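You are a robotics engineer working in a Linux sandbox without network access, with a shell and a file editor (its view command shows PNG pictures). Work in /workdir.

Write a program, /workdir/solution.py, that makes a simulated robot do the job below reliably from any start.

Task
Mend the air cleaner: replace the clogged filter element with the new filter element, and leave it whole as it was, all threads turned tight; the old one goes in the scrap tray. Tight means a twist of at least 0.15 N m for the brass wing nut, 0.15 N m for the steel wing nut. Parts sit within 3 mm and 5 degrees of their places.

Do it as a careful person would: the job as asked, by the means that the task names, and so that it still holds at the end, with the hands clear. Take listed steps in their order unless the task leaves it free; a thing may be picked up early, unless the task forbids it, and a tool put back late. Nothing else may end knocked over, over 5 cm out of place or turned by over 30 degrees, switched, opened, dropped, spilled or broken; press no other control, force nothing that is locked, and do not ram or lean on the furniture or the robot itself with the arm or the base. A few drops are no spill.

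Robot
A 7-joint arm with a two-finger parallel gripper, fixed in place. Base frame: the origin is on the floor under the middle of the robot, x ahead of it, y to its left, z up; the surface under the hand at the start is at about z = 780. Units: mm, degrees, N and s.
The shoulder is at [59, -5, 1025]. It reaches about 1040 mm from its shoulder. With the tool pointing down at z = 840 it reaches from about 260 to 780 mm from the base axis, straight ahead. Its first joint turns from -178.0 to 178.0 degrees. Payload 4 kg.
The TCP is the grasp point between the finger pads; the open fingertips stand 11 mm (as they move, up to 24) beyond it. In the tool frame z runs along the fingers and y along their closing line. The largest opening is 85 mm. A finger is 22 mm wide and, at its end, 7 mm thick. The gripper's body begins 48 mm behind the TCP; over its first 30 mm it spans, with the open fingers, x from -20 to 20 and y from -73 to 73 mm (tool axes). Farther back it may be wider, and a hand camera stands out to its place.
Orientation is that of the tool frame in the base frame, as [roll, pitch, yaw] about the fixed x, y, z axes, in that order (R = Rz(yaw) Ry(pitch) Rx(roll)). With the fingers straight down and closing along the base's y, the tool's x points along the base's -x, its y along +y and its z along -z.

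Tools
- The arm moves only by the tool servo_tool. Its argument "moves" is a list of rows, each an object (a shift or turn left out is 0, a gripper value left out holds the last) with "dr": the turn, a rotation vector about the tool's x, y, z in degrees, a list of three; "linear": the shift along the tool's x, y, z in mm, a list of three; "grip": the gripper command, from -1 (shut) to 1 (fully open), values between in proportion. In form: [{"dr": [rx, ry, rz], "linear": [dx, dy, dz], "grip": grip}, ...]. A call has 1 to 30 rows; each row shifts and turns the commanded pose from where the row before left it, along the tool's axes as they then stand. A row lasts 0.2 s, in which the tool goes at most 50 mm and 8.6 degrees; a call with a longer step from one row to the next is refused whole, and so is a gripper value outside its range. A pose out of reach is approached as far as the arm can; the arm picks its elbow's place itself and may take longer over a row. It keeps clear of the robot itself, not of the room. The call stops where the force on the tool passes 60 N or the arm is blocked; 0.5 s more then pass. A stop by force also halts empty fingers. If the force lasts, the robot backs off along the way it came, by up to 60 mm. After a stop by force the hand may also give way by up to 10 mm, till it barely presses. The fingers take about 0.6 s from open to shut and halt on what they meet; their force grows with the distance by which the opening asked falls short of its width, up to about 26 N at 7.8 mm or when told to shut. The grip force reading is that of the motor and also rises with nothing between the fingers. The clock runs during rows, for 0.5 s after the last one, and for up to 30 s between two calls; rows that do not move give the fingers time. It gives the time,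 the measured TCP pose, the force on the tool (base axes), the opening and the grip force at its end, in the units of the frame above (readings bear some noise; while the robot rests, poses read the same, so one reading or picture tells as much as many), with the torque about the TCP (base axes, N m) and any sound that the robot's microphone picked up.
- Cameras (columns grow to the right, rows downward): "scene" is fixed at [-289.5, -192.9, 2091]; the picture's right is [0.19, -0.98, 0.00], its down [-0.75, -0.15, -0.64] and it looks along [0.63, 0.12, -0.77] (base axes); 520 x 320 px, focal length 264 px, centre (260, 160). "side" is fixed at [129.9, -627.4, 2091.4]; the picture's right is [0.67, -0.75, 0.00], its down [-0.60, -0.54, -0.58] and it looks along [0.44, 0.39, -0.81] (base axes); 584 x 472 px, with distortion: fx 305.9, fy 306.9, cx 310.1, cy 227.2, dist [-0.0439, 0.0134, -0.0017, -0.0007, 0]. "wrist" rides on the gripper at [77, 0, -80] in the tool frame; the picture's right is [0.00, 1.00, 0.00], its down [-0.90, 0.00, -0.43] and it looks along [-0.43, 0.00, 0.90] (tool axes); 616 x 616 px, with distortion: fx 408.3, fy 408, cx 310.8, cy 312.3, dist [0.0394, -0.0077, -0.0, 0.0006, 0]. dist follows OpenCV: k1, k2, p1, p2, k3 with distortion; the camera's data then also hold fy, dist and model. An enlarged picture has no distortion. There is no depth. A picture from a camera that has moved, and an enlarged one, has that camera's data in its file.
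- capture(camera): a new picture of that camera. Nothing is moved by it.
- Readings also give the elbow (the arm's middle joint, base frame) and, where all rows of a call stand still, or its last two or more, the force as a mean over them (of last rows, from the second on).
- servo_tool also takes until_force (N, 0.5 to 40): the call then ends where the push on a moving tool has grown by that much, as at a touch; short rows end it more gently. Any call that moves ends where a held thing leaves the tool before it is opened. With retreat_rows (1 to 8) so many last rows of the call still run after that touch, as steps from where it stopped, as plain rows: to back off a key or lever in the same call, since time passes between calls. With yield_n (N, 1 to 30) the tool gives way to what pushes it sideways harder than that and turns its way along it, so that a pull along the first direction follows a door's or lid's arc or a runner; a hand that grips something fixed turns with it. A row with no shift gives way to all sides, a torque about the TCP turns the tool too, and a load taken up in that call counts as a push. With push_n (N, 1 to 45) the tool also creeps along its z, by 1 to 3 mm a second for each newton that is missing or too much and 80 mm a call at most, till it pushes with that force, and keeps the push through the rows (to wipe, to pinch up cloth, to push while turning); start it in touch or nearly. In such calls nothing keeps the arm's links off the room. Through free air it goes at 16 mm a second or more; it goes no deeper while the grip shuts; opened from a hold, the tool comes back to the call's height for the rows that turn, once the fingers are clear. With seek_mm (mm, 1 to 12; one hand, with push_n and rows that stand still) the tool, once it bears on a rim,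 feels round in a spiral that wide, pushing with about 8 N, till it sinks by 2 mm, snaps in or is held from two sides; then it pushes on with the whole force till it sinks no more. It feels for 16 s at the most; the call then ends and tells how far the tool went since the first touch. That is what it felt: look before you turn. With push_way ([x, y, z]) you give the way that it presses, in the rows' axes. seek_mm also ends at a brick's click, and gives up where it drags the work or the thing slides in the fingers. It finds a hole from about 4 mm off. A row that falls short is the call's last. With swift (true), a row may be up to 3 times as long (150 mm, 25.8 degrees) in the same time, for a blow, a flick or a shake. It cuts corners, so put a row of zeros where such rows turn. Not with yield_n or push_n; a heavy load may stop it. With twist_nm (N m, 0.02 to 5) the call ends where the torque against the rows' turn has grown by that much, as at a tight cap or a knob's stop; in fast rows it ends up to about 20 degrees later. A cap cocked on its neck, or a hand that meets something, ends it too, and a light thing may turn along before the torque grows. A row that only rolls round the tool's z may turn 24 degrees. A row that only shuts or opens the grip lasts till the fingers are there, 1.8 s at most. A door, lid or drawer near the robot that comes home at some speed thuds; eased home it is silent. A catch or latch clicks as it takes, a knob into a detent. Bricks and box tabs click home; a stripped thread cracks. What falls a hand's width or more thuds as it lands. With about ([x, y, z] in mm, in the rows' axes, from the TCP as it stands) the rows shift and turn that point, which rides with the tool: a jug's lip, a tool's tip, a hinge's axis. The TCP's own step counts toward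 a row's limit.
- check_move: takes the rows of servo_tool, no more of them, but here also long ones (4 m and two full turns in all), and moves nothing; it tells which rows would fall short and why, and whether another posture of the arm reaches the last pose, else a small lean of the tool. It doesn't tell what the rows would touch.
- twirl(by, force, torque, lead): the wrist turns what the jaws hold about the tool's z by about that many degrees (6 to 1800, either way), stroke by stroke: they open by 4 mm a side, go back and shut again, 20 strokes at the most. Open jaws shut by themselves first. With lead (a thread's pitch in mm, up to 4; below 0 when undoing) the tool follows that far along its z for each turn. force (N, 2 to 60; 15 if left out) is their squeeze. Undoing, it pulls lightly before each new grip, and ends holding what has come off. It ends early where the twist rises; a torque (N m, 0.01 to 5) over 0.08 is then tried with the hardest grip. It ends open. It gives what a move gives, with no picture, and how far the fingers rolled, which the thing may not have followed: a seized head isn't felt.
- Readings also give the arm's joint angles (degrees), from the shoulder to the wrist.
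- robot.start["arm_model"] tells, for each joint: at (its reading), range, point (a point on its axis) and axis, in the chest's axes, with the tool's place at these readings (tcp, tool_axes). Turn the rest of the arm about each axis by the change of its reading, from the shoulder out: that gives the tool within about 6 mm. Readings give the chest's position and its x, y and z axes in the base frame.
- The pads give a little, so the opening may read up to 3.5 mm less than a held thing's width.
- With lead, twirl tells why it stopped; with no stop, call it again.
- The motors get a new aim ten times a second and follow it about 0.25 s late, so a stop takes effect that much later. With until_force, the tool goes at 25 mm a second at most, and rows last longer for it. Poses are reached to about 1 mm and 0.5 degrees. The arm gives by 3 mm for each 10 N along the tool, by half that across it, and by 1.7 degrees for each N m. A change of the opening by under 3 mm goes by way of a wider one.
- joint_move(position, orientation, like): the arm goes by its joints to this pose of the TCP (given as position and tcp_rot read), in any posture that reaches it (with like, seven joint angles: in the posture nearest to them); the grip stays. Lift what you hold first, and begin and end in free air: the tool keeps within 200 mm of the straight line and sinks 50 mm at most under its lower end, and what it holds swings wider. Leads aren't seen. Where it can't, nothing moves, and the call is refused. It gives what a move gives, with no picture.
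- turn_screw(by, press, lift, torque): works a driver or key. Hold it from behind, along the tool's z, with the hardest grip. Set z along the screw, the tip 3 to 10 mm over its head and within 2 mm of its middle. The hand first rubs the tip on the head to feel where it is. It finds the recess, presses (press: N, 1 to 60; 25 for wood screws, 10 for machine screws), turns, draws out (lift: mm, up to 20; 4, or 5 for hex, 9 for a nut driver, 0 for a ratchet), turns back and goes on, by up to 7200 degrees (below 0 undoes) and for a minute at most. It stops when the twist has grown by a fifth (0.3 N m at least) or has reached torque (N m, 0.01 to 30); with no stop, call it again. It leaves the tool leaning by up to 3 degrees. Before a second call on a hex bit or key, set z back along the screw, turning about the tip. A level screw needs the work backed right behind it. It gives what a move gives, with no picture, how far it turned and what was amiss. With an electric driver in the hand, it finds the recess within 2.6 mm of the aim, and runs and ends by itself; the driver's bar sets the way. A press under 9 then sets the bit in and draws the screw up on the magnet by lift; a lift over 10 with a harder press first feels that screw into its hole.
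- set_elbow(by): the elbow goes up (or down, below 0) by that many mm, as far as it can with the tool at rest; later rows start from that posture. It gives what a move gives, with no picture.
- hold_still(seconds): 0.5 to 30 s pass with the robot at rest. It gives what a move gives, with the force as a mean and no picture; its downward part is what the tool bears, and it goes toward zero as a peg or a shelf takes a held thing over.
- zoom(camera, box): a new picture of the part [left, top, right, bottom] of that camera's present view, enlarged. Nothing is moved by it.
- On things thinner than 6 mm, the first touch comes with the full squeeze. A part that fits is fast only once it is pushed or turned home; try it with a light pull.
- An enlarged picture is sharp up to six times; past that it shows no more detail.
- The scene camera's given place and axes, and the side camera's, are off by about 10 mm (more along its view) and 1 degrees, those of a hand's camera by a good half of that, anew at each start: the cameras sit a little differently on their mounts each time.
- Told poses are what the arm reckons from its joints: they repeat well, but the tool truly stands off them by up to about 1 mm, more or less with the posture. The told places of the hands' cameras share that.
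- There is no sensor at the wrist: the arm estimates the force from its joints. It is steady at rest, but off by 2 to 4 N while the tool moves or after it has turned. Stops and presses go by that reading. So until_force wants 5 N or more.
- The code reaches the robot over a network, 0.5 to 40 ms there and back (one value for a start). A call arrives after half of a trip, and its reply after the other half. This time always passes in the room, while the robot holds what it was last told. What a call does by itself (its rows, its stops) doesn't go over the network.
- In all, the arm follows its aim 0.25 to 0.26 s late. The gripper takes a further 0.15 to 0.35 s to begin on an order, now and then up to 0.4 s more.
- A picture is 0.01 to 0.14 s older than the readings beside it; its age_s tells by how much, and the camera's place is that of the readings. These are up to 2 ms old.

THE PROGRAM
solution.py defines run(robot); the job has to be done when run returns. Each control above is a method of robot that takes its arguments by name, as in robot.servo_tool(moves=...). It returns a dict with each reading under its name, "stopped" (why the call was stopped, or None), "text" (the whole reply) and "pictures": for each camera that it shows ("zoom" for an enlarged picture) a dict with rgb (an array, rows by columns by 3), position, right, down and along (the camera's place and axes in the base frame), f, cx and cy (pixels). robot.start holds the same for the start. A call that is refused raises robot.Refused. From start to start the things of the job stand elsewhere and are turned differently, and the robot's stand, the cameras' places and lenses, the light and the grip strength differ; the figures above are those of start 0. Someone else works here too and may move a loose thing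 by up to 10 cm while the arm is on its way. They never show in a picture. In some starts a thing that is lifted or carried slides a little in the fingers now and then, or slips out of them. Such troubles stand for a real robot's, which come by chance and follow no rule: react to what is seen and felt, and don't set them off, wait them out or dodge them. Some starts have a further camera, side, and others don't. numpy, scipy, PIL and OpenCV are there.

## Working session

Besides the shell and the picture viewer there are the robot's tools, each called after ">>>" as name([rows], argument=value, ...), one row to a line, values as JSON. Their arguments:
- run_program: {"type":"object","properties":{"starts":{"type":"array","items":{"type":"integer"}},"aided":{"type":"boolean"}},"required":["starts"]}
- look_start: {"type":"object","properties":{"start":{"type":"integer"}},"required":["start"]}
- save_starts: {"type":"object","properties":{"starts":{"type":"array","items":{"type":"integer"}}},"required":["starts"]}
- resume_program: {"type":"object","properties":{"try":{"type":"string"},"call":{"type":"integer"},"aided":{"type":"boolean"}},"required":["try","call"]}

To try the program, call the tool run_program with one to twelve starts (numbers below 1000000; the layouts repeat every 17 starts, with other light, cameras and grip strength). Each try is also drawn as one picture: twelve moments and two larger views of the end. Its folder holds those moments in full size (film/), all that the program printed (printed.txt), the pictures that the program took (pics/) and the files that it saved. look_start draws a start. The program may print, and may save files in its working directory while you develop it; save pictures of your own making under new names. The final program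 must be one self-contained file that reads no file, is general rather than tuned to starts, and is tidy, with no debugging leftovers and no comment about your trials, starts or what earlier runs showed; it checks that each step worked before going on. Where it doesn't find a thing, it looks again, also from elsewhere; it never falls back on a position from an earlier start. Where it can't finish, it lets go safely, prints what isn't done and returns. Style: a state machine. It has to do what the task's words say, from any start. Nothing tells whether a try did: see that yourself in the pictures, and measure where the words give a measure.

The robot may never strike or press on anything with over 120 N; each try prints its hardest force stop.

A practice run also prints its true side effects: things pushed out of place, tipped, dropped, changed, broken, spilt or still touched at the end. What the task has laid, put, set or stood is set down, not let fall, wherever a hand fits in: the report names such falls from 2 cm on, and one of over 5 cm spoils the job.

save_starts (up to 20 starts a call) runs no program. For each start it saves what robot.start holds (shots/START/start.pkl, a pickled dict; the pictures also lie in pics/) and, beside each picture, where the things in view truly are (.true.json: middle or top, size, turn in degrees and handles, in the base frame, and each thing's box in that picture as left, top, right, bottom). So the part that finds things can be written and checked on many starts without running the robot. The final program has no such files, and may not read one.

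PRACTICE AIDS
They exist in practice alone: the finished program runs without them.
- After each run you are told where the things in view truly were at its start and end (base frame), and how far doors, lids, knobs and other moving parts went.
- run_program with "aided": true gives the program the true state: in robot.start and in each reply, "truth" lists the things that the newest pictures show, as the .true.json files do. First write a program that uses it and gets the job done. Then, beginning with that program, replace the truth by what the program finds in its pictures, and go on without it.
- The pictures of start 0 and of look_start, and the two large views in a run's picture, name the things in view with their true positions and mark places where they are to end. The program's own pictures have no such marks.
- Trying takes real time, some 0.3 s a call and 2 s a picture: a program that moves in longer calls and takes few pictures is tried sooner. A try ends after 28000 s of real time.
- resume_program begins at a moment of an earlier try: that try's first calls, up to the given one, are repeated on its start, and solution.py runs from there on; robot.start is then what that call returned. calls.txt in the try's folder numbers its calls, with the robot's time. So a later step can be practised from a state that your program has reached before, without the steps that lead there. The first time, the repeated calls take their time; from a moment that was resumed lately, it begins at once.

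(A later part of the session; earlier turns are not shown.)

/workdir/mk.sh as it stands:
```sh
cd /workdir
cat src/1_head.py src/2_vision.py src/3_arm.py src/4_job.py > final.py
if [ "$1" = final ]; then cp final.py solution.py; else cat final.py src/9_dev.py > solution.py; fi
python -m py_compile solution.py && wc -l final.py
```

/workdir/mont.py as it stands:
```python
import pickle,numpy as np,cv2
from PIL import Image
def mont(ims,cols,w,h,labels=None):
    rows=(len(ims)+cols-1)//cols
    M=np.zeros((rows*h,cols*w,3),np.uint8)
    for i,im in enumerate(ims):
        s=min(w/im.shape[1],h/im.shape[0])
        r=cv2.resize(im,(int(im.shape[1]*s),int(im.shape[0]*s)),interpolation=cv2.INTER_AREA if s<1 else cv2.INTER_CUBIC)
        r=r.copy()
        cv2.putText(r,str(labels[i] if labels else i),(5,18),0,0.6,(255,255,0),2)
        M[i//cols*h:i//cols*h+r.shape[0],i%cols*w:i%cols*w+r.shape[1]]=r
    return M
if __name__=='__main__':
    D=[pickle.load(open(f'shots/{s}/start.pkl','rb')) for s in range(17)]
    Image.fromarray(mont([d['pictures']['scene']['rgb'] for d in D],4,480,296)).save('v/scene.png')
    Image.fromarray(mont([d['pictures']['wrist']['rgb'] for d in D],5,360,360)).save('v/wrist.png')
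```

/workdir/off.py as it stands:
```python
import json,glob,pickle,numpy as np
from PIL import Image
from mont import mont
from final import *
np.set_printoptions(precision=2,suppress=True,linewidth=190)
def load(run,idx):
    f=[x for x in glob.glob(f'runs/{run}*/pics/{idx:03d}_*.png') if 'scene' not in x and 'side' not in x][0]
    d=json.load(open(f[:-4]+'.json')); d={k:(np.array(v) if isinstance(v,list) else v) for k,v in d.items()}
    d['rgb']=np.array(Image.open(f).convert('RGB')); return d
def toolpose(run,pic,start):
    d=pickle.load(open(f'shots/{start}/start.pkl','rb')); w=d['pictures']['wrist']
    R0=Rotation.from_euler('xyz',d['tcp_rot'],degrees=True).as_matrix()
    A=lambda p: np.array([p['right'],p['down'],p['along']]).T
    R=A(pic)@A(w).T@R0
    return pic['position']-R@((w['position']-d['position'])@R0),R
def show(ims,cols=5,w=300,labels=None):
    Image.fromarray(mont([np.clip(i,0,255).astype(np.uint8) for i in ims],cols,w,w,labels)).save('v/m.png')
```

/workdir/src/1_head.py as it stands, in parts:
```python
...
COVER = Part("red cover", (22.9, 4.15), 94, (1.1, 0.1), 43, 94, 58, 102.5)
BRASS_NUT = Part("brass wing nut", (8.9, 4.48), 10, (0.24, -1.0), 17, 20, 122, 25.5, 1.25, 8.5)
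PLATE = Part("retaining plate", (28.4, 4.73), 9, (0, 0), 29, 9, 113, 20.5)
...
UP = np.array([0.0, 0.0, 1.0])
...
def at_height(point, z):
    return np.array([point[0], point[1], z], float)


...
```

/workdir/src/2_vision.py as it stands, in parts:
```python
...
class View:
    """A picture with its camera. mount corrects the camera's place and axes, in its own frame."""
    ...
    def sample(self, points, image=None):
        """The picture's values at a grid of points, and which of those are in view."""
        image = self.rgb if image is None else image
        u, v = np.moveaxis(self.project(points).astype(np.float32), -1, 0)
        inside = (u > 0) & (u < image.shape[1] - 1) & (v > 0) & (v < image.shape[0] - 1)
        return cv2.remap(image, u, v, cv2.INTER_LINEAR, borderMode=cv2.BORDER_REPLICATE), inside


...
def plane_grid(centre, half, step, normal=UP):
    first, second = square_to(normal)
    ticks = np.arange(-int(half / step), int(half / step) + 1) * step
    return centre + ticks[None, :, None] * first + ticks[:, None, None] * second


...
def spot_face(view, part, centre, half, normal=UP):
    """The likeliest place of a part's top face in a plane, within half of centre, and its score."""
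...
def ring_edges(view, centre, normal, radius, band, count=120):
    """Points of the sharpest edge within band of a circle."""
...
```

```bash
        self.stud = None            # where the stud's axis meets the bench
        self.tray = None
        self.place = {part: Place.STUD for part, _ in STEPS}
        self.place[NEW_ELEMENT] = Place.UNKNOWN
        self.foot = {}              # last seen places of the parts that are off the stud
        self.held = None            # top face of the held part, in the tool frame
        self.first_look = None      # that face as the loose fit saw it when it was gripped
        self.undone = {STEEL_NUT: 0.0, BRASS_NUT: 0.0}  # degrees by which a nut is off its seat
        self.tight = set()
        self.setbacks = Counter()

    @property
    def part(self):
        return self.steps[0][0]

    @property
    def goal(self):
        return self.steps[0][1]

    def run(self):
        state = State.FIND_CLEANER
        try:
            while state is not State.DONE:
                try:
                    state = getattr(self, state.name.lower())()
                except (Setback, self.robot.Refused) as setback:
                    state = self.after_setback(state, setback)
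        except Stuck as reason:
            self.give_up(reason)

    def after_setback(self, state, setback):
        print(f"{state.name}: {setback}")
        self.setbacks[self.part] += 1
        if self.setbacks[self.part] > 4:
            raise Stuck(setback)
        return State.TAKE_STOCK if self.bench else State.FIND_CLEANER

    def give_up(self, reason):
        print(f"Stopped: {reason}.")
        for part, goal in self.steps:
            print(f"Not done: the {part.name} to the {goal.name.lower()}.")

    # ---- getting about

    def travel_height(self):
        """The hand's height at which it passes over the cleaner with what it holds."""
        hanging = max(self.arm.position[2] - self.held_face().foot[2], 24) if self.held else 24
        return self.bench_z + CARRY_HEIGHT + hanging

    def travel(self, goal, gap=None):
        """Rises clear of the things on the bench and goes across to above the goal."""
        arm, z = self.arm, self.travel_height()
        if arm.position[2] < z - 3:
            arm.go(arm.within_reach(arm.aim.at(z)), step=25)
        arm.go(arm.within_reach(goal.at(max(z, goal.position[2]))), gap=gap)

    def overhead_pose(self, point, lean=0.0):
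        """A low pose that puts the hand's camera straight above a point."""
        heading = self.arm.bearing(point)
        return Pose(point - attitude(heading, lean) @ self.arm.camera_place, heading, lean).at(self.bench_z)

    def survey_pose(self, point):
        """A high pose from which the hand's camera looks straight down at a point."""
        arm = self.arm
        pose = self.overhead_pose(point, SURVEY_LEAN).at(self.bench_z + 320)
        pose.position += max(300 - (pose.position - arm.shoulder) @ unit(pose.heading), 0) * unit(pose.heading)
        return arm.within_reach(pose)

    def surveys(self, point):
        """Wide views of a point and then of its surroundings."""
        out, side = unit(self.arm.bearing(point)), unit(self.arm.bearing(point) + 90)
        for forward, sideways in ((0, 0), (0, 220), (0, -220), (-150, -110), (-150, 110), (130, 110), (130, -110)):
            self.travel(self.survey_pose(point + forward * out + sideways * side))
            yield self.arm.look()

    def known_things(self, without=None):
        """Rows of x, y, radius and height for the things of the job."""
        things = [(*self.stud[:2], HOUSING_RADIUS, DISH.face), (*self.stud[:2], DISH.rings[0], 172),
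                  (*self.tray[:2], 0.68 * TRAY_SIDE, TRAY_HEIGHT)]
        things += [(*foot[:2], part.radius, part.height) for part, foot in self.foot.items()
                   if part is not without and self.place[part] in (Place.BENCH, Place.TRAY)]
        return np.array(things)

    def seat(self, part):
        return self.stud + part.seat * UP

    def stud_foot(self, part):
        """Where a part's foot is on the stud: on its seat, or as far up as a nut is undone."""
        return self.seat(part) + np.clip(self.undone.get(part, 0) / 360 * part.pitch, 0, part.thread) * UP

    def stud_leans(self, part):
        """The leans at which the arm can lift a part off the stud; a nut must turn upright."""
        clear, heading = self.stud + (STUD.face + 6) * UP, self.arm.bearing(self.stud)
        leans = [lean for lean in (LEANS[:1] if part.pitch else LEANS)
                 if self.arm.excess(pad_pose(part, clear, heading, lean)) < 0]
        if not leans:
            raise Stuck("the air cleaner is out of reach")
        return leans

    def best_grip(self, part, foot, leans, wings=None):
        """The merit, the room and the pose of the best way to bring the hand to a part at foot."""
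        arm, known, bearing = self.arm, self.known_things(part), self.arm.bearing(foot)
        best = (-np.inf, -np.inf, None)
        for heading in bearing + np.arange(-150, 151, 15) if wings is None else (wings, wings + 180):
            for lean in leans:
                pose, turn = pad_pose(part, foot, heading, lean), abs(wrap(heading - bearing))
                stretch = max(arm.excess(pose.raised(CARRY_HEIGHT)), 0)
                cost = 0.06 * turn + 0.3 * lean + 0.3 * stretch
                if turn < 160 and 25 - cost > best[0] and arm.excess(pose.raised(50)) < 0:
                    room = self.bench.hand_room(pose, open_gap(part), known)
                    if min(room, 25) - cost > best[0]:
                        best = (min(room, 25) - cost, room, pose)
        return best

    def parking_place(self, part, lean):
        """A bare place near the cleaner with room for the hand, and the heading to use there."""
        places = self.bench.bare_places(part.radius + 12)
        out = np.linalg.norm(places[:, :2] - self.arm.shoulder[:2], axis=1)
        keep = (out > 300) & (out < 640)
        shunned = [(thing[:2], thing[2] + 25) for thing in self.known_things(part)]
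        if self.place[NEW_ELEMENT] is Place.BENCH and part is not NEW_ELEMENT:
            shunned.append((self.foot[NEW_ELEMENT][:2], 95))
        if part.height > TRAY_HEIGHT:
            shunned.append((self.tray[:2], 105))
        for middle, radius in shunned:
            keep &= np.linalg.norm(places[:, :2] - middle, axis=1) > radius + part.radius
        places = places[keep]
        cost = 0.06 * np.linalg.norm(places[:, :2] - self.stud[:2], axis=1) + 0.04 * np.maximum(out[keep] - 560, 0)
        best = (-np.inf, None, None)
        for index in np.argsort(cost):
            if 25 - cost[index] < best[0]:
                break
            merit, room, pose = self.best_grip(part, places[index], [lean])
            if room > 5 and merit - cost[index] > best[0]:
                best = (merit - cost[index], places[index], pose.heading)
        if best[1] is None:
            raise Stuck(f"there is no room on the bench for the {part.name}")
        return at_height(best[1], self.bench_z), best[2]

    # ---- looking

    def sight(self, part, foot, half, rises=(0,)):
        view = self.arm.look(foot + part.face * UP, half + part.radius + 6)
        return find_part(view, part, foot, half, rises)

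    def search(self, part, near):
        """Looks for an upright part on the bench, first round near and then further afield."""
        near = at_height(near, self.bench_z)
        for view in self.surveys(near):
            seen = find_part(view, part, at_height(view.origin, self.bench_z), 380)
            seen = seen and self.sight(part, seen.foot, 25)
            if seen:
                return seen
        return None

    def locate_tray(self, lean):
        self.travel(self.overhead_pose(self.tray, lean))
        tray = find_tray(self.arm.look(), self.tray, 40)
        for view in self.surveys(self.tray) if tray is None else ():
            tray = find_tray(view, at_height(view.origin, self.bench_z), 300)
            if tray is not None:
                break
        if tray is None:
            raise Stuck("the scrap tray was not found")
        self.tray = tray

    def locate_stud(self, lean):
        """Measures where the stud stands, with the camera straight above it."""
        arm = self.arm
        base = COVER if self.place[COVER] is Place.STUD else DISH
        for _ in range(3):
            self.travel(self.overhead_pose(self.stud, lean))
            view = arm.look(self.seat(base) + base.face * UP, base.rings[0] + 14)
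            seen = find_part(view, base, self.seat(base), 12)
            if seen:
                tip = find_part(view, STUD, at_height(seen.centre, self.bench_z), 2.5)
                self.stud = at_height((tip or seen).centre, self.bench_z)
                return
            seen = find_part(arm.look(), base, self.seat(base), 130)
            if seen:
                self.stud = at_height(seen.centre, self.bench_z)
        raise Setback("the stud was not found")

    # ---- holding

    def in_hand(self, seen):
        axes = self.arm.axes
        return Sighting(seen.part, (seen.centre - self.arm.position) @ axes, seen.normal @ axes, seen.support)

    def held_face(self):
        """The top face of the held part as it stands now, in the base frame."""
        axes = self.arm.axes
        return Sighting(self.held.part, self.arm.position + axes @ self.held.centre, axes @ self.held.normal, 1.0)

    def gripping(self, part):
        return -4.5 < self.arm.gap - part.width < 3

    def shut_on(self, part):
        self.arm.set_gap(0)
        if not self.gripping(part):
            gap = self.arm.gap
            self.arm.set_gap(open_gap(part))
            raise Setback(f"the fingers shut to {gap:.0f} mm on the {part.name}")

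    def note_grip(self, part, foot):
        """Notes how a gripped part, which still stands at foot, sits in the fingers."""
        view = self.arm.look(foot + part.face * UP, part.radius + 12)
        seen = find_part(view, part, foot, 4)
        if seen is None:
            raise Setback(f"the {part.name} is not seen between the fingers")
        if not self.arm.middle.any():
            self.arm.centre_on(seen.centre)
        self.held = self.in_hand(seen)
        self.first_look = self.in_hand(fit_face(view, part, seen.centre, loose=True))

    def check_held(self):
        """Makes sure that the part is still in the hand, and follows it if it has slid."""
        arm, part = self.arm, self.held.part
        if not self.gripping(part):
            raise Setback(f"the {part.name} has left the hand")
        view = arm.look(self.held_face().centre, part.radius + 12)
        expected = self.held_face()
        seen = fit_face(view, part, expected.centre, expected.normal)
        if seen.support > 0.8 * self.held.support and np.linalg.norm(seen.centre - expected.centre) < 0.4:
            return
        tries = [(*spot_face(view, part, expected.centre - drop * UP, 12, normal), normal)
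                 for drop in (-3, 0, 3, 6, 10)
                 for normal in (turned(tilt * arm.axes[:, 1]) @ expected.normal for tilt in (-24, -12, 0, 12, 24))]
        centre, _, normal = max(tries, key=lambda found: found[1])
        seen = self.in_hand(fit_face(view, part, centre, normal, loose=True))
        if seen.support < 0.35:
            raise Setback(f"the {part.name} is not seen in the hand")
        normal = self.held.normal + (seen.normal - self.first_look.normal) * [1, 0, 1]
        self.held = Sighting(part, self.held.centre + seen.centre - self.first_look.centre,
                             normal / np.linalg.norm(normal), self.held.support)
        self.first_look = seen

    def upright_lean(self):
        """The lean of the hand at which the held part stands upright; a nut is turned without one."""
        lean = float(np.degrees(np.arctan2(self.held.normal[0], -self.held.normal[2])))
        return 0.0 if self.held.part.pitch and abs(lean) < 3 else lean

    def holding_pose(self, foot, heading):
        """The pose of the hand that stands the held part at foot."""
        lean = self.upright_lean()
        return Pose(foot + self.held.part.face * UP - attitude(heading, lean) @ self.held.centre, heading, lean)

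    def let_go(self, place):
        """Opens the fingers and draws them up from the part."""
        part, self.held = self.part, None
        self.place[part] = place
        self.arm.set_gap(open_gap(part))
        self.arm.go(self.arm.aim.raised(45), step=15)

    def close_in(self, part, foot, heading, lean):
        """Hovers over a part, looks at it closely and lowers the open fingers round it."""
        arm = self.arm
        hover = pad_pose(part, foot, heading, lean).raised(42)
        self.travel(hover, gap=min(part.width + 24, 85))
        if arm.position[2] > hover.position[2] + 3:
            arm.go(hover, step=5, until_force=12)
        seen = self.sight(part, foot, 10)
        if seen is None:
            raise Setback(f"the {part.name} is not where it was")
        if part.pitch:
            heading += wrap(seen.wings - heading, 180)
        pose = pad_pose(part, seen.foot, heading, lean)
        arm.go(pose.raised(27), gap=open_gap(part))
        arm.go(pose, step=5, until_force=10)
        arm.settle(pose)
        return seen

    def grip_on_stud(self, part):
        heading = self.arm.bearing(self.stud)
        if part.pitch:
            self.travel(self.overhead_pose(self.stud))
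            seen = self.sight(part, self.stud_foot(part), 10)
            if seen is None:
                raise Setback(f"the {part.name} is not seen on the stud")
            self.stud = at_height(seen.centre, self.bench_z)
            heading += wrap(seen.wings - heading + 45, 180) - 45
        seen = self.close_in(part, self.stud_foot(part), heading, self.stud_leans(part)[0])
        self.shut_on(part)
        return seen

    def lift(self, height):
        """Draws the held part straight up, gently at first, until its foot is that high over the bench."""
        arm, part = self.arm, self.held.part
        self.place[part] = Place.HAND
        self.tight.discard(part)
        rise = self.bench_z + height - self.held_face().foot[2]
        goal = arm.aim.raised(rise)
        arm.go(arm.aim.raised(min(rise, 20)), step=5, until_force=18)
        if rise > 20:
            arm.go(goal, step=12)
        if not self.gripping(part):
            raise Setback(f"the {part.name} has left the hand")

    # ---- the nuts

    def nut_pose(self, part, heading):
        return pad_pose(part, self.stud_foot(part), heading)

    def turn_nut(self, part, angle, press=0.0, **options):
        """Turns the gripped nut anticlockwise by angle, following its thread; tells whether it got there."""
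        arm = self.arm
        start, undone = arm.aim.heading, self.undone[part]
        self.undone[part] += angle
        whole = arm.move(self.nut_pose(part, start + angle).raised(-press), **options)
        self.undone[part] = undone + arm.aim.heading - start
        return whole

    def regrip(self, part, turn):
        """Opens, turns the hand round the nut and grips it again."""
        pose = self.nut_pose(part, self.arm.aim.heading + turn)
        self.arm.go(pose, gap=STROKE_GAP)
        self.shut_on(part)

    def comes_free(self):
        """Pulls lightly at the gripped nut and tells whether it follows."""
        arm = self.arm
        before = arm.position[2]
        arm.move(arm.aim.at(before + 4), step=2)
        return arm.position[2] - before > 2.3

    def unscrew(self, part):
        """Turns a gripped nut anticlockwise by half turns until it comes off its thread."""
        arm = self.arm
        usual = 360 * part.thread / part.pitch
        while self.undone[part] < 3 * usual:
            if not self.turn_nut(part, (arm.bearing(self.stud) + 90 - arm.aim.heading) % 360):
                raise Setback(f"turning the {part.name} was stopped: {arm.stopped}")
            if self.undone[part] > 0.75 * usual and self.comes_free():
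                self.undone[part] = min(self.undone[part], usual)
                return
            self.regrip(part, -180)
        raise Stuck(f"the {part.name} does not come off")

    def is_tight(self):
        """Lets go of the nut and tells whether it had been bearing enough twist."""
        held = self.arm.twist()
        self.arm.set_gap(STROKE_GAP)
        return held - self.arm.twist() > ENOUGH_TWIST

    # ---- states

    def find_cleaner(self):
        """Finds the red cover in the first pictures, or else by looking round, and then its nut."""
        arm = self.arm
        z = self.bench_z + COVER.seat + 0.6 * COVER.height
        pictures = self.robot.start["pictures"]
        leads = [place for name in ("wrist", "side", "scene") if name in pictures
                 for place in find_red(View(pictures[name]), z) if 250 < apart(place, arm.shoulder) < 850]
        leads += [arm.shoulder + 550 * unit(bearing) for bearing in (0, -35, -70, -105, 35, 70, 105)]
        if arm.position[2] < self.bench_z + 300:
            arm.go(arm.within_reach(arm.aim.at(self.bench_z + 300)), gap=85)
        for lead in leads:
            arm.swing_to(self.survey_pose(lead))
            view = arm.look()
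            for place in find_red(view, z)[:2]:
                if apart(place, arm.shoulder) > 850:
                    continue
                if apart(place, view.origin) > 60:
                    arm.go(self.survey_pose(place))
                    view = arm.look()
                colour, _ = bare_bench(View(view.picture))
                arm.white = colour / colour.mean()
                seen = self.sight(STEEL_NUT, at_height(place, self.bench_z + STEEL_NUT.seat), 40, range(-24, 25, 8))
                if seen:
                    self.stud = at_height(seen.centre, self.bench_z)
                    return State.CALIBRATE
        raise Stuck("the air cleaner was not found")

    def calibrate(self):
        """Finds how the hand's camera really sits, from views of the steel nut and a touch on the cover."""
        arm, nut = self.arm, STEEL_NUT
        bearing = arm.bearing(self.stud)
        centre = self.seat(nut) + nut.face * UP
        observations = []

        def observe(turn, back, aside, height):
            heading = bearing + turn
            position = centre + height * UP - back * unit(heading) + aside * unit(heading + 90)
            arm.go(arm.within_reach(Pose(position, heading)))
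            view = arm.look(centre, 38)
            seen = find_part(view, nut, centre - nut.face * UP, 22, range(-18, 19, 6))
            if seen:
                edges = ring_edges(view, seen.centre, UP, nut.rings[0], 1.2)
                observations.append((view.picture, view.project(edges)))
            return seen

        views = ((0, 77, 0, 130), (0, 77, 60, 70), (0, 77, -60, 70), (80, 10, 0, 70), (-80, 10, 0, 70))
        sightings = [observe(*view) for view in views]
        if len(observations) < 4 or sightings[0] is None:
            raise Setback("the steel nut was seen too seldom")
        arm.mount, centre, _ = fit_mount(observations, centre, keep_depth=True)
        above = Pose(centre + 45 * UP, bearing + wrap(sightings[0].wings - bearing + 45, 180) - 45)
        arm.go(above, gap=26)
        if not arm.feel_down(centre[2] - 10, force=7, step=2):
            raise Setback("the cover was not felt")
        self.bench_z = arm.position[2] - TIP_LENGTH - nut.seat
        centre = at_height(centre, self.bench_z + nut.seat + nut.face)
        arm.go(above.at(centre[2] + 42), gap=60)
        arm.mount, centre, _ = fit_mount(observations, centre, keep_depth=False)
        for view in ((-90, 0, 0, 42), (0, 0, 0, 42), (90, 0, 0, 42), (0, 77, 0, 42)):
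            observe(*view)
        arm.mount, centre, misfit = fit_mount(observations, centre, keep_depth=False)
        if misfit > 0.4:
            raise Setback("the views of the steel nut disagree")
        self.stud = at_height(centre, self.bench_z)
        return State.MAP_BENCH

    def map_bench(self):
        """Finds the tray, the new element and the bare parts of the bench."""
        bench = BenchMap(self.stud)
        self.arm.set_gap(85)
        for count, view in enumerate(self.surveys(self.stud), 1):
            bench.add(view)
            below = at_height(view.origin, self.bench_z)
            if self.tray is None:
                self.tray = find_tray(view, below, 300)
            if NEW_ELEMENT not in self.foot:
                seen = find_part(view, NEW_ELEMENT, below, 380)
                if seen:
                    self.foot[NEW_ELEMENT], self.place[NEW_ELEMENT] = seen.foot, Place.BENCH
            if count >= 3 and self.tray is not None and NEW_ELEMENT in self.foot:
                bench.finish(self.known_things())
                self.bench = bench
                return State.NEXT_STEP
        raise Stuck("the scrap tray was not found" if self.tray is None else "the new element was not found")

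    def next_step(self):
        """Drops the steps that are done and picks the state for the next one."""
        while self.steps and self.place[self.part] is self.goal and (
                self.goal is not Place.STUD or not self.part.pitch or self.part in self.tight):
            self.steps.pop(0)
        if not self.steps:
            return State.INSPECT
        if self.place[self.part] is Place.HAND:
            return State.FIT if self.goal is Place.STUD else State.SET_DOWN
        if self.place[self.part] is Place.STUD:
            return State.SCREW_DOWN if self.goal is Place.STUD else State.TAKE_OFF
        return State.FETCH

    def take_off(self):
        """Grips the topmost part on the stud, unscrews it if it is a nut, and lifts it off."""
        part = self.part
        self.note_grip(part, self.grip_on_stud(part).foot)
        if part.pitch:
            self.unscrew(part)
        self.lift(STUD.face + 6)
        return State.NEXT_STEP

    def set_down(self):
        """Sets the held part down in the tray or on a bare place of the bench."""
        arm, part = self.arm, self.part
        if self.goal is Place.TRAY:
            self.locate_tray(self.upright_lean())
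            foot = self.tray + TRAY_FLOOR * UP
            pose = self.best_grip(part, foot, [self.upright_lean()])[2]
            if pose is None:
                raise Stuck("the scrap tray is out of reach")
            heading = pose.heading
        else:
            foot, heading = self.parking_place(part, self.upright_lean())
        self.travel(self.holding_pose(foot, heading))
        arm.go(self.holding_pose(foot + 70 * UP, heading), step=20)
        self.check_held()
        arm.go(self.holding_pose(foot + 12 * UP, heading), step=5, until_force=10)
        if not arm.feel_down(arm.position[2] - 22, force=6, step=2):
            raise Setback(f"the {part.name} met nothing to stand on")
        self.foot[part] = foot
        self.let_go(self.goal)
        seen = self.sight(part, foot, 12)
        if seen is None:
            raise Setback(f"the {part.name} does not stand where it was set")
        self.foot[part] = seen.foot
        return State.NEXT_STEP

    def fetch(self):
        """Finds a part on the bench and picks it up."""
        part = self.part
        self.travel(self.overhead_pose(self.foot[part]))
        seen = self.sight(part, self.foot[part], 30) or self.search(part, self.foot[part])
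        if seen is None:
            raise Stuck(f"the {part.name} was not found")
        self.foot[part], self.place[part] = seen.foot, Place.BENCH
        _, room, pose = self.best_grip(part, seen.foot, self.stud_leans(part), seen.wings if part.pitch else None)
        if room < -10:
            raise Stuck(f"the hand cannot get at the {part.name}")
        seen = self.close_in(part, seen.foot, pose.heading, pose.lean)
        self.shut_on(part)
        self.note_grip(part, seen.foot)
        self.lift(40)
        return State.NEXT_STEP

    def fit(self):
        """Lowers the held part over the stud on to its seat, or a nut on to its thread."""
        arm, part = self.arm, self.part
        self.locate_stud(self.upright_lean())
        heading = arm.bearing(self.stud) + (90 if part.pitch else 0)
        self.travel(self.holding_pose(self.stud, heading))
        self.check_held()
        pose = self.holding_pose(self.stud + (STUD.face + 4) * UP, heading)
        arm.go(pose, step=5, until_force=10)
        arm.settle(pose)
        rest = self.stud_foot(part)
        for _ in range(5):
            before = arm.position[2]
            met = arm.feel_down(self.holding_pose(rest - 8 * UP, heading).position[2], force=9)
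            high = self.held_face().foot[2] - rest[2]
            if not met or high < 1.5 or arm.position[2] > before - 0.5:
                break
        if not met or high > 3:
            raise Setback(f"the {part.name} stops {high:.1f} mm over its seat")
        if part.pitch:
            return State.START_THREAD
        self.let_go(Place.STUD)
        if self.sight(part, self.seat(part), 3) is None:
            raise Setback(f"the {part.name} is not seen on its seat")
        return State.NEXT_STEP

    def start_thread(self):
        """Presses the nut on to its thread and turns it until it has caught."""
        part = self.part
        self.place[part] = Place.STUD
        for _ in range(6):
            self.arm.move(self.arm.aim.raised(-3))
            self.turn_nut(part, -180, press=3)
            if not self.comes_free():
                self.regrip(part, 180)
                return State.SCREW_DOWN
            self.undone[part] += 180
            self.arm.move(self.nut_pose(part, self.arm.aim.heading))
            self.regrip(part, 180)
        raise Setback(f"the {part.name} does not catch its thread")

    def screw_down(self):
        """Runs the gripped nut down its thread by half turns, and near its seat in small steps."""
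        arm, part = self.arm, self.part
        if not self.gripping(part):
            self.grip_on_stud(part)
        free_gap = max(arm.gap, part.width - 0.3)
        while self.undone[part] > -360 * part.thread / part.pitch:
            left = (arm.aim.heading - arm.bearing(self.stud) + 90) % 360
            if wrap(left) < 3 and wrap(left) > -30:
                self.regrip(part, 180)
                continue
            whole = self.turn_nut(part, -left if self.undone[part] > 540 else -min(left, 22.5), twist_nm=0.5)
            if not whole or arm.gap > free_gap + 0.7:
                if self.is_tight():
                    self.undone[part] = 0.0
                    self.tight.add(part)
                    self.let_go(Place.STUD)
                    return State.NEXT_STEP
                self.shut_on(part)
        raise Stuck(f"the {part.name} does not get tight")

    def take_stock(self):
        self.arm.look()
        self.robot.capture(camera="scene")
        raise Stuck("setback")

    def inspect(self):
        self.travel(self.survey_pose(self.stud))
        print("Done.")
        return State.DONE


def run(robot):
    Job(robot).run()
'''
s=s.replace("    FIT = auto()\n","    FIT = auto()\n    START_THREAD = auto()\n")
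open('4_job.py','w').write(s)
s=open('1_head.py').read()
s=s.replace("from dataclasses import dataclass","from collections import Counter\nfrom dataclasses import dataclass")
open('1_head.py','w').write(s)
s=open('9_dev.py').read()
s=s.replace("""_wrap(Job, 'note_held', lambda r, j, s: f'{j.held.centre} n{j.held.normal} sup{s.support:.2f} lean{j.upright_lean():.1f}')""",
"""_H = lambda r, j, *a: f'{j.held.centre} sup{j.held.support:.2f} lean{j.upright_lean():.1f} loose{j.first_look.centre}{j.first_look.normal} mid{j.arm.middle}'
_wrap(Job, 'note_grip', _H); _wrap(Job, 'check_held', _H)""")
s=s.replace("""('STOP[%s]' % r['stopped']) if r['stopped'] else '', ' | '.join(extra))""","""('STOP[%s]' % r['stopped']) if r['stopped'] else '', ' | '.join(l for l in extra if not l.startswith('stopped')))""")
s=s.replace("L('==', n,","L('==', n, _time.strftime('%H:%M:%S'),")
open('9_dev.py','w').write(s)
E
cd ..; sh mk.sh; cat > t5.py <<'E'
from off import *
M=np.array([ 3.3 , -0.55, -2.15,  0.69, -0.21,  0.14]); W=np.array([1.04,1.01,.95])
for i in (6,8,10,13,15,18,20,35,38,40,43,54,59,69):
    s=find_part(View(load('015',i),M,W),STEEL_NUT,np.array([354.5,-354.7,932.2]),10); print(i,s.foot,round(s.support,2),s.wings)
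for i in (227,231,238):
    s=find_part(View(load('015',i),M,W),BRASS_NUT,np.array([354.5,-354.7,902.2]),10); print(i,s.foot,round(s.support,2),s.wings)
s=find_part(View(load('015',196),M,W),STEEL_NUT,np.array([508,-323,780.2]),10); print(s.foot,s.support,s.wings)
s=find_part(View(load('015',351),M,W),BRASS_NUT,np.array([277,-588,780.2]),10); print(s.foot,s.support,s.wings)
for i in (46,51,426): print(find_tray(View(load('015',i),M,W),np.array([212,-481,780.2]),100))
E
python t5.py; grep "TRUE \(steel\|brass\)" runs/015_start0/log.txt | grep " 780.0"; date
```

```text
1211 final.py
6 [ 354.4 -355.1  932.2] 0.6 46.0
8 [ 354.58 -354.8   932.2 ] 0.51 44.0
10 [ 354.57 -354.47  932.2 ] 0.5 46.0
13 [ 354.6  -354.75  932.2 ] 0.51 46.0
15 [ 354.52 -354.64  932.2 ] 0.54 46.0
18 [ 354.48 -354.89  932.2 ] 0.66 44.0
20 [ 354.45 -354.94  932.2 ] 0.47 44.0
35 [ 354.56 -354.63  932.2 ] 0.45 44.0
38 [ 354.51 -354.69  932.2 ] 0.56 44.0
40 [ 354.39 -354.69  932.2 ] 0.45 44.0
43 [ 354.5  -354.78  932.2 ] 0.42 44.0
54 [ 354.5 -354.9  932.2] 0.57 44.0
59 [ 354.55 -354.66  932.2 ] 0.45 46.0
69 [ 354.69 -354.21  932.2 ] 0.68 6.0
227 [ 354.1  -354.13  902.2 ] 0.63 46.0
231 [ 355.19 -353.84  902.2 ] 0.59 42.0
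238 [ 355.27 -354.22  902.2 ] 0.54 40.0
[ 508.59 -323.6   780.2 ] 0.7041666666666667 172.0
[ 277.71 -588.96  780.2 ] 0.725 94.0
[ 218.  -481.   780.2]
[ 212.  -485.   780.2]
[ 228.  -479.   780.2]
      TRUE steel wing nut [507.0, -323.0] 780.0 -7.0 0
      TRUE steel wing nut [508.0, -323.0] 780.0 -7.0 0
      TRUE brass wing nut [277.0, -588.0] 780.0 -86.0 0
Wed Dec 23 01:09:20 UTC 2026
```

```bash
cd /workdir; cat > t6.py <<'E'
from off import *
M=np.array([ 3.3 , -0.55, -2.15,  0.69, -0.21,  0.14]); W=np.array([1.04,1.01,.95])
vs=[View(load('015',i),M,W) for i in (227,231,238)]+[View(list(pickle.load(open(f'runs/007_start0/{n}.pkl','rb'))['pictures'].values())[0],M,W) for n in 'fh']
ims=[]
for z in (911.2,912.2,913.2,914.2):
    out=[]
    for v in vs:
        c,sc=spot_face(v,BRASS_NUT,np.array([354.55,-354.7,z]),4)
        for b in (1.2,.6):
            e=ring_edges(v,c,UP,8.85,b)
            f=least_squares(lambda p:np.linalg.norm(e[:,:2]-p[:2],axis=1)-p[2],[*c[:2],8.85],loss='cauchy',f_scale=.1); c=at_height(f.x,z)
        out.append(f.x-[354.55,-354.7,0])
        if z==912.2:
            im,_=v.sample(plane_grid(c,14,.07)); im=im.copy(); cv2.circle(im,(200,200),int(f.x[2]/.07),(0,0,255),1); cv2.circle(im,(200,200),int(4.48/.07),(0,0,255),1); ims.append(im)
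    print(z,*out)
show(ims,5,300)
E
python t6.py
```

```text
911.2 [-0.49  0.5   9.11] [0.87 1.07 9.13] [1.42 1.31 8.81] [ 0.48 -0.71  9.1 ] [ 2.87 -3.23  9.16]
912.2 [-0.34  0.29  9.05] [0.46 0.67 9.07] [0.82 0.77 8.73] [ 0.17 -0.36  9.04] [ 1.67 -1.95  9.1 ]
913.2 [-0.2   0.08  8.99] [0.06 0.27 9.  ] [0.23 0.24 8.64] [-0.14 -0.01  8.99] [ 0.48 -0.67  9.03]
914.2 [-0.05 -0.13  8.93] [-0.35 -0.12  8.94] [-0.37 -0.3   8.55] [-0.46  0.34  8.94] [-0.71  0.59  8.95]
```

View /workdir/v/m.png

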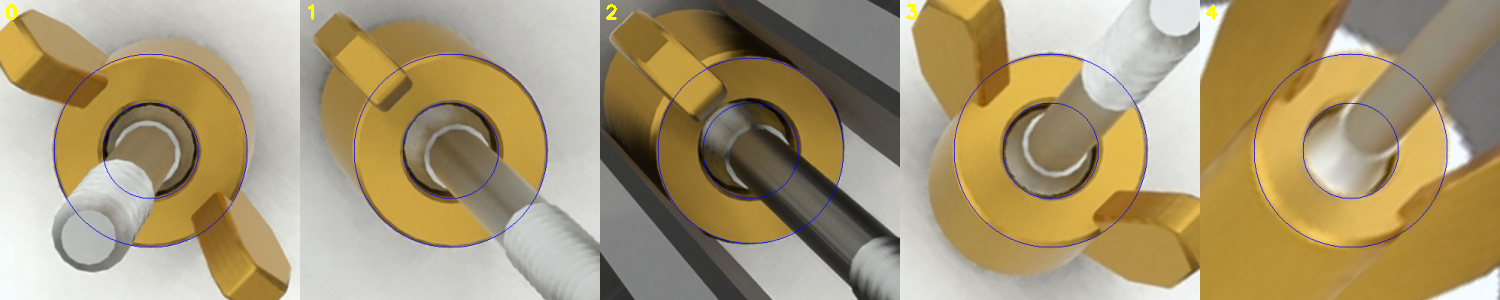

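```bash
cd /workdir; sed -i 's/(8.9, 4.48), 10, /(8.92, 4.5), 11.3, /' src/1_head.py; sh mk.sh
```

```text
1211 final.py
```

>>> run_program(starts=[8,2,9,13], aided=true)

```text
start 8: the program ran to its end; ended at 209 s after 99 calls; force stops 0; side effects: air cover is still touched; picture: runs/017_start8/film.png
truly, at the start (base frame, mm): new filter element middle [613.0, -297.0, 807.0], turned 37.0 degrees; red cover middle [530.0, -460.0, 885.0], turned -135.0 degrees; steel wing nut middle [530.0, -460.0, 942.0], turned -135.0 degrees; air scrap top [389.0, -587.0, 784.0], turned -135.0 degrees
truly, at the end (base frame, mm): new filter element middle [613.0, -297.0, 807.0], turned 37.0 degrees; foam sleeve middle [531.0, -460.0, 864.0], turned -135.0 degrees; white retaining plate middle [531.0, -460.0, 897.0], turned -135.0 degrees; red cover middle [531.0, -460.0, 994.0], turned -135.0 degrees; steel wing nut middle [272.0, -561.0, 790.0], turned -33.0 degrees; air scrap top [389.0, -587.0, 784.0], turned -135.0 degrees; air cleaner housing middle [530.0, -460.0, 861.0], turned -135.0 degrees; scrap tray middle [389.0, -587.0, 795.0], turned -135.0 degrees; clay plant pot middle [792.0, -580.0, 850.0], turned -135.0 degrees; clay plant pot middle [629.0, -742.0, 850.0], turned -135.0 degrees
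Stopped: there is no room on the bench for the red cover.
Not done: the red cover to the bench.
Not done: the brass wing nut to the bench.
Not done: the retaining plate to the bench.
Not done: the foam sleeve to the bench.
Not done: the clogged filter element to the tray.
Not done: the new filter element to the stud.
Not done: the foam sleeve to the stud.
Not done: the retaining plate to the stud.
Not done: the brass wing nut to the stud.
Not done: the red cover to the stud.
Not done: the steel wing nut to the stud.
calls 99 pics 21 cpu 9

start 2: the program ran to its end; ended at 388 s after 168 calls; force stops 0; side effects: air nut inner is still touched; picture: runs/017_start2/film.png
truly, at the start (base frame, mm): new filter element middle [665.0, -178.0, 807.0], turned 143.0 degrees; red cover middle [566.0, -283.0, 885.0], turned -135.0 degrees; steel wing nut middle [566.0, -283.0, 942.0], turned -135.0 degrees; air scrap top [424.0, -410.0, 784.0], turned -135.0 degrees
truly, at the end (base frame, mm): new filter element middle [665.0, -178.0, 807.0], turned 143.0 degrees; foam sleeve middle [565.0, -283.0, 864.0], turned -135.0 degrees; white retaining plate middle [565.0, -283.0, 897.0], turned -135.0 degrees; red cover middle [334.0, -581.0, 827.0], turned -156.0 degrees; brass wing nut middle [566.0, -286.0, 962.0], turned -132.0 degrees; steel wing nut middle [669.0, -63.0, 790.0], turned 165.0 degrees; air scrap top [424.0, -410.0, 784.0], turned -135.0 degrees; air cleaner housing middle [566.0, -283.0, 861.0], turned -135.0 degrees; scrap tray middle [424.0, -410.0, 795.0], turned -135.0 degrees; clay plant pot middle [827.0, -403.0, 850.0], turned -135.0 degrees; clay plant pot middle [665.0, -566.0, 850.0], turned -135.0 degrees;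 pot of mint middle [941.0, -60.0, 870.0], turned -159.0 degrees
Stopped: there is no room on the bench for the brass wing nut.
Not done: the brass wing nut to the bench.
Not done: the retaining plate to the bench.
Not done: the foam sleeve to the bench.
Not done: the clogged filter element to the tray.
Not done: the new filter element to the stud.
Not done: the foam sleeve to the stud.
Not done: the retaining plate to the stud.
Not done: the brass wing nut to the stud.
Not done: the red cover to the stud.
Not done: the steel wing nut to the stud.
calls 168 pics 26 cpu 12

start 9: the program ran to its end; ended at 474 s after 232 calls; force stops 0; side effects: air element old is still touched; picture: runs/017_start9/film.png
truly, at the start (base frame, mm): new filter element middle [396.0, -181.0, 807.0], turned -17.0 degrees; red cover middle [495.0, -283.0, 885.0], turned -135.0 degrees; steel wing nut middle [495.0, -283.0, 942.0], turned -135.0 degrees; air scrap top [354.0, -410.0, 784.0], turned -135.0 degrees; scrap tray middle [354.0, -410.0, 795.0], turned -135.0 degrees; air cleaner housing middle [495.0, -283.0, 861.0], turned -135.0 degrees
truly, at the end (base frame, mm): new filter element middle [396.0, -181.0, 807.0], turned -17.0 degrees; foam sleeve middle [681.0, -145.0, 806.0], turned -130.0 degrees; white retaining plate middle [250.0, -590.0, 784.0], turned -174.0 degrees; red cover middle [613.0, -73.0, 827.0], turned -111.0 degrees; steel wing nut middle [599.0, -168.0, 790.0], turned -159.0 degrees; clogged filter element middle [493.0, -287.0, 919.0], turned -108.0 degrees; air scrap top [354.0, -410.0, 784.0], turned -135.0 degrees; air cleaner housing middle [495.0, -283.0, 861.0], turned -135.0 degrees; scrap tray middle [354.0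, -410.0, 795.0], turned -135.0 degrees; clay plant pot middle [757.0, -403.0, 850.0], turned -135.0 degrees; clay plant pot middle [594.0, -566.0, 850.0], turned -135.0 degrees; pot of mint middle [871.0, -60.0, 870.0], turned -159.0 degrees; pot of mint middle [726.0, 85.0, 871.0], turned -129.0 degrees
SET_DOWN: the hand did not get to its goal
Stopped: setback.
Not done: the clogged filter element to the tray.
Not done: the new filter element to the stud.
Not done: the foam sleeve to the stud.
Not done: the retaining plate to the stud.
Not done: the brass wing nut to the stud.
Not done: the red cover to the stud.
Not done: the steel wing nut to the stud.
calls 232 pics 41 cpu 13

start 13: the program ran to its end; ended at 354 s after 156 calls; force stops 0; side effects: air nut inner is still touched; picture: runs/017_start13/film.png
truly, at the start (base frame, mm): new filter element middle [736.0, -269.0, 807.0], turned 28.0 degrees; red cover middle [601.0, -318.0, 885.0], turned -135.0 degrees; steel wing nut middle [601.0, -318.0, 942.0], turned -135.0 degrees; air scrap top [460.0, -445.0, 784.0], turned -135.0 degrees
truly, at the end (base frame, mm): new filter element middle [736.0, -269.0, 807.0], turned 28.0 degrees; foam sleeve middle [601.0, -318.0, 864.0], turned -135.0 degrees; white retaining plate middle [601.0, -318.0, 897.0], turned -135.0 degrees; red cover middle [700.0, -93.0, 827.0], turned -147.0 degrees; brass wing nut middle [600.0, -315.0, 953.0], turned 45.0 degrees; steel wing nut middle [653.0, -167.0, 790.0], turned -133.0 degrees; air scrap top [460.0, -445.0, 784.0], turned -135.0 degrees; air cleaner housing middle [601.0, -318.0, 861.0], turned -135.0 degrees; scrap tray middle [460.0, -445.0, 795.0], turned -135.0 degrees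; clay plant pot middle [863.0, -438.0, 850.0], turned -135.0 degrees; clay plant pot middle [700.0, -601.0, 850.0], turned -135.0 degrees; pot of mint middle [977.0, -95.0, 870.0], turned -159.0 degrees; pot of mint middle [832.0, 49.0, 871.0], turned -129.0 degrees
Stopped: there is no room on the bench for the brass wing nut.
Not done: the brass wing nut to the bench.
Not done: the retaining plate to the bench.
Not done: the foam sleeve to the bench.
Not done: the clogged filter element to the tray.
Not done: the new filter element to the stud.
Not done: the foam sleeve to the stud.
Not done: the retaining plate to the stud.
Not done: the brass wing nut to the stud.
Not done: the red cover to the stud.
Not done: the steel wing nut to the stud.
calls 156 pics 26 cpu 12
```

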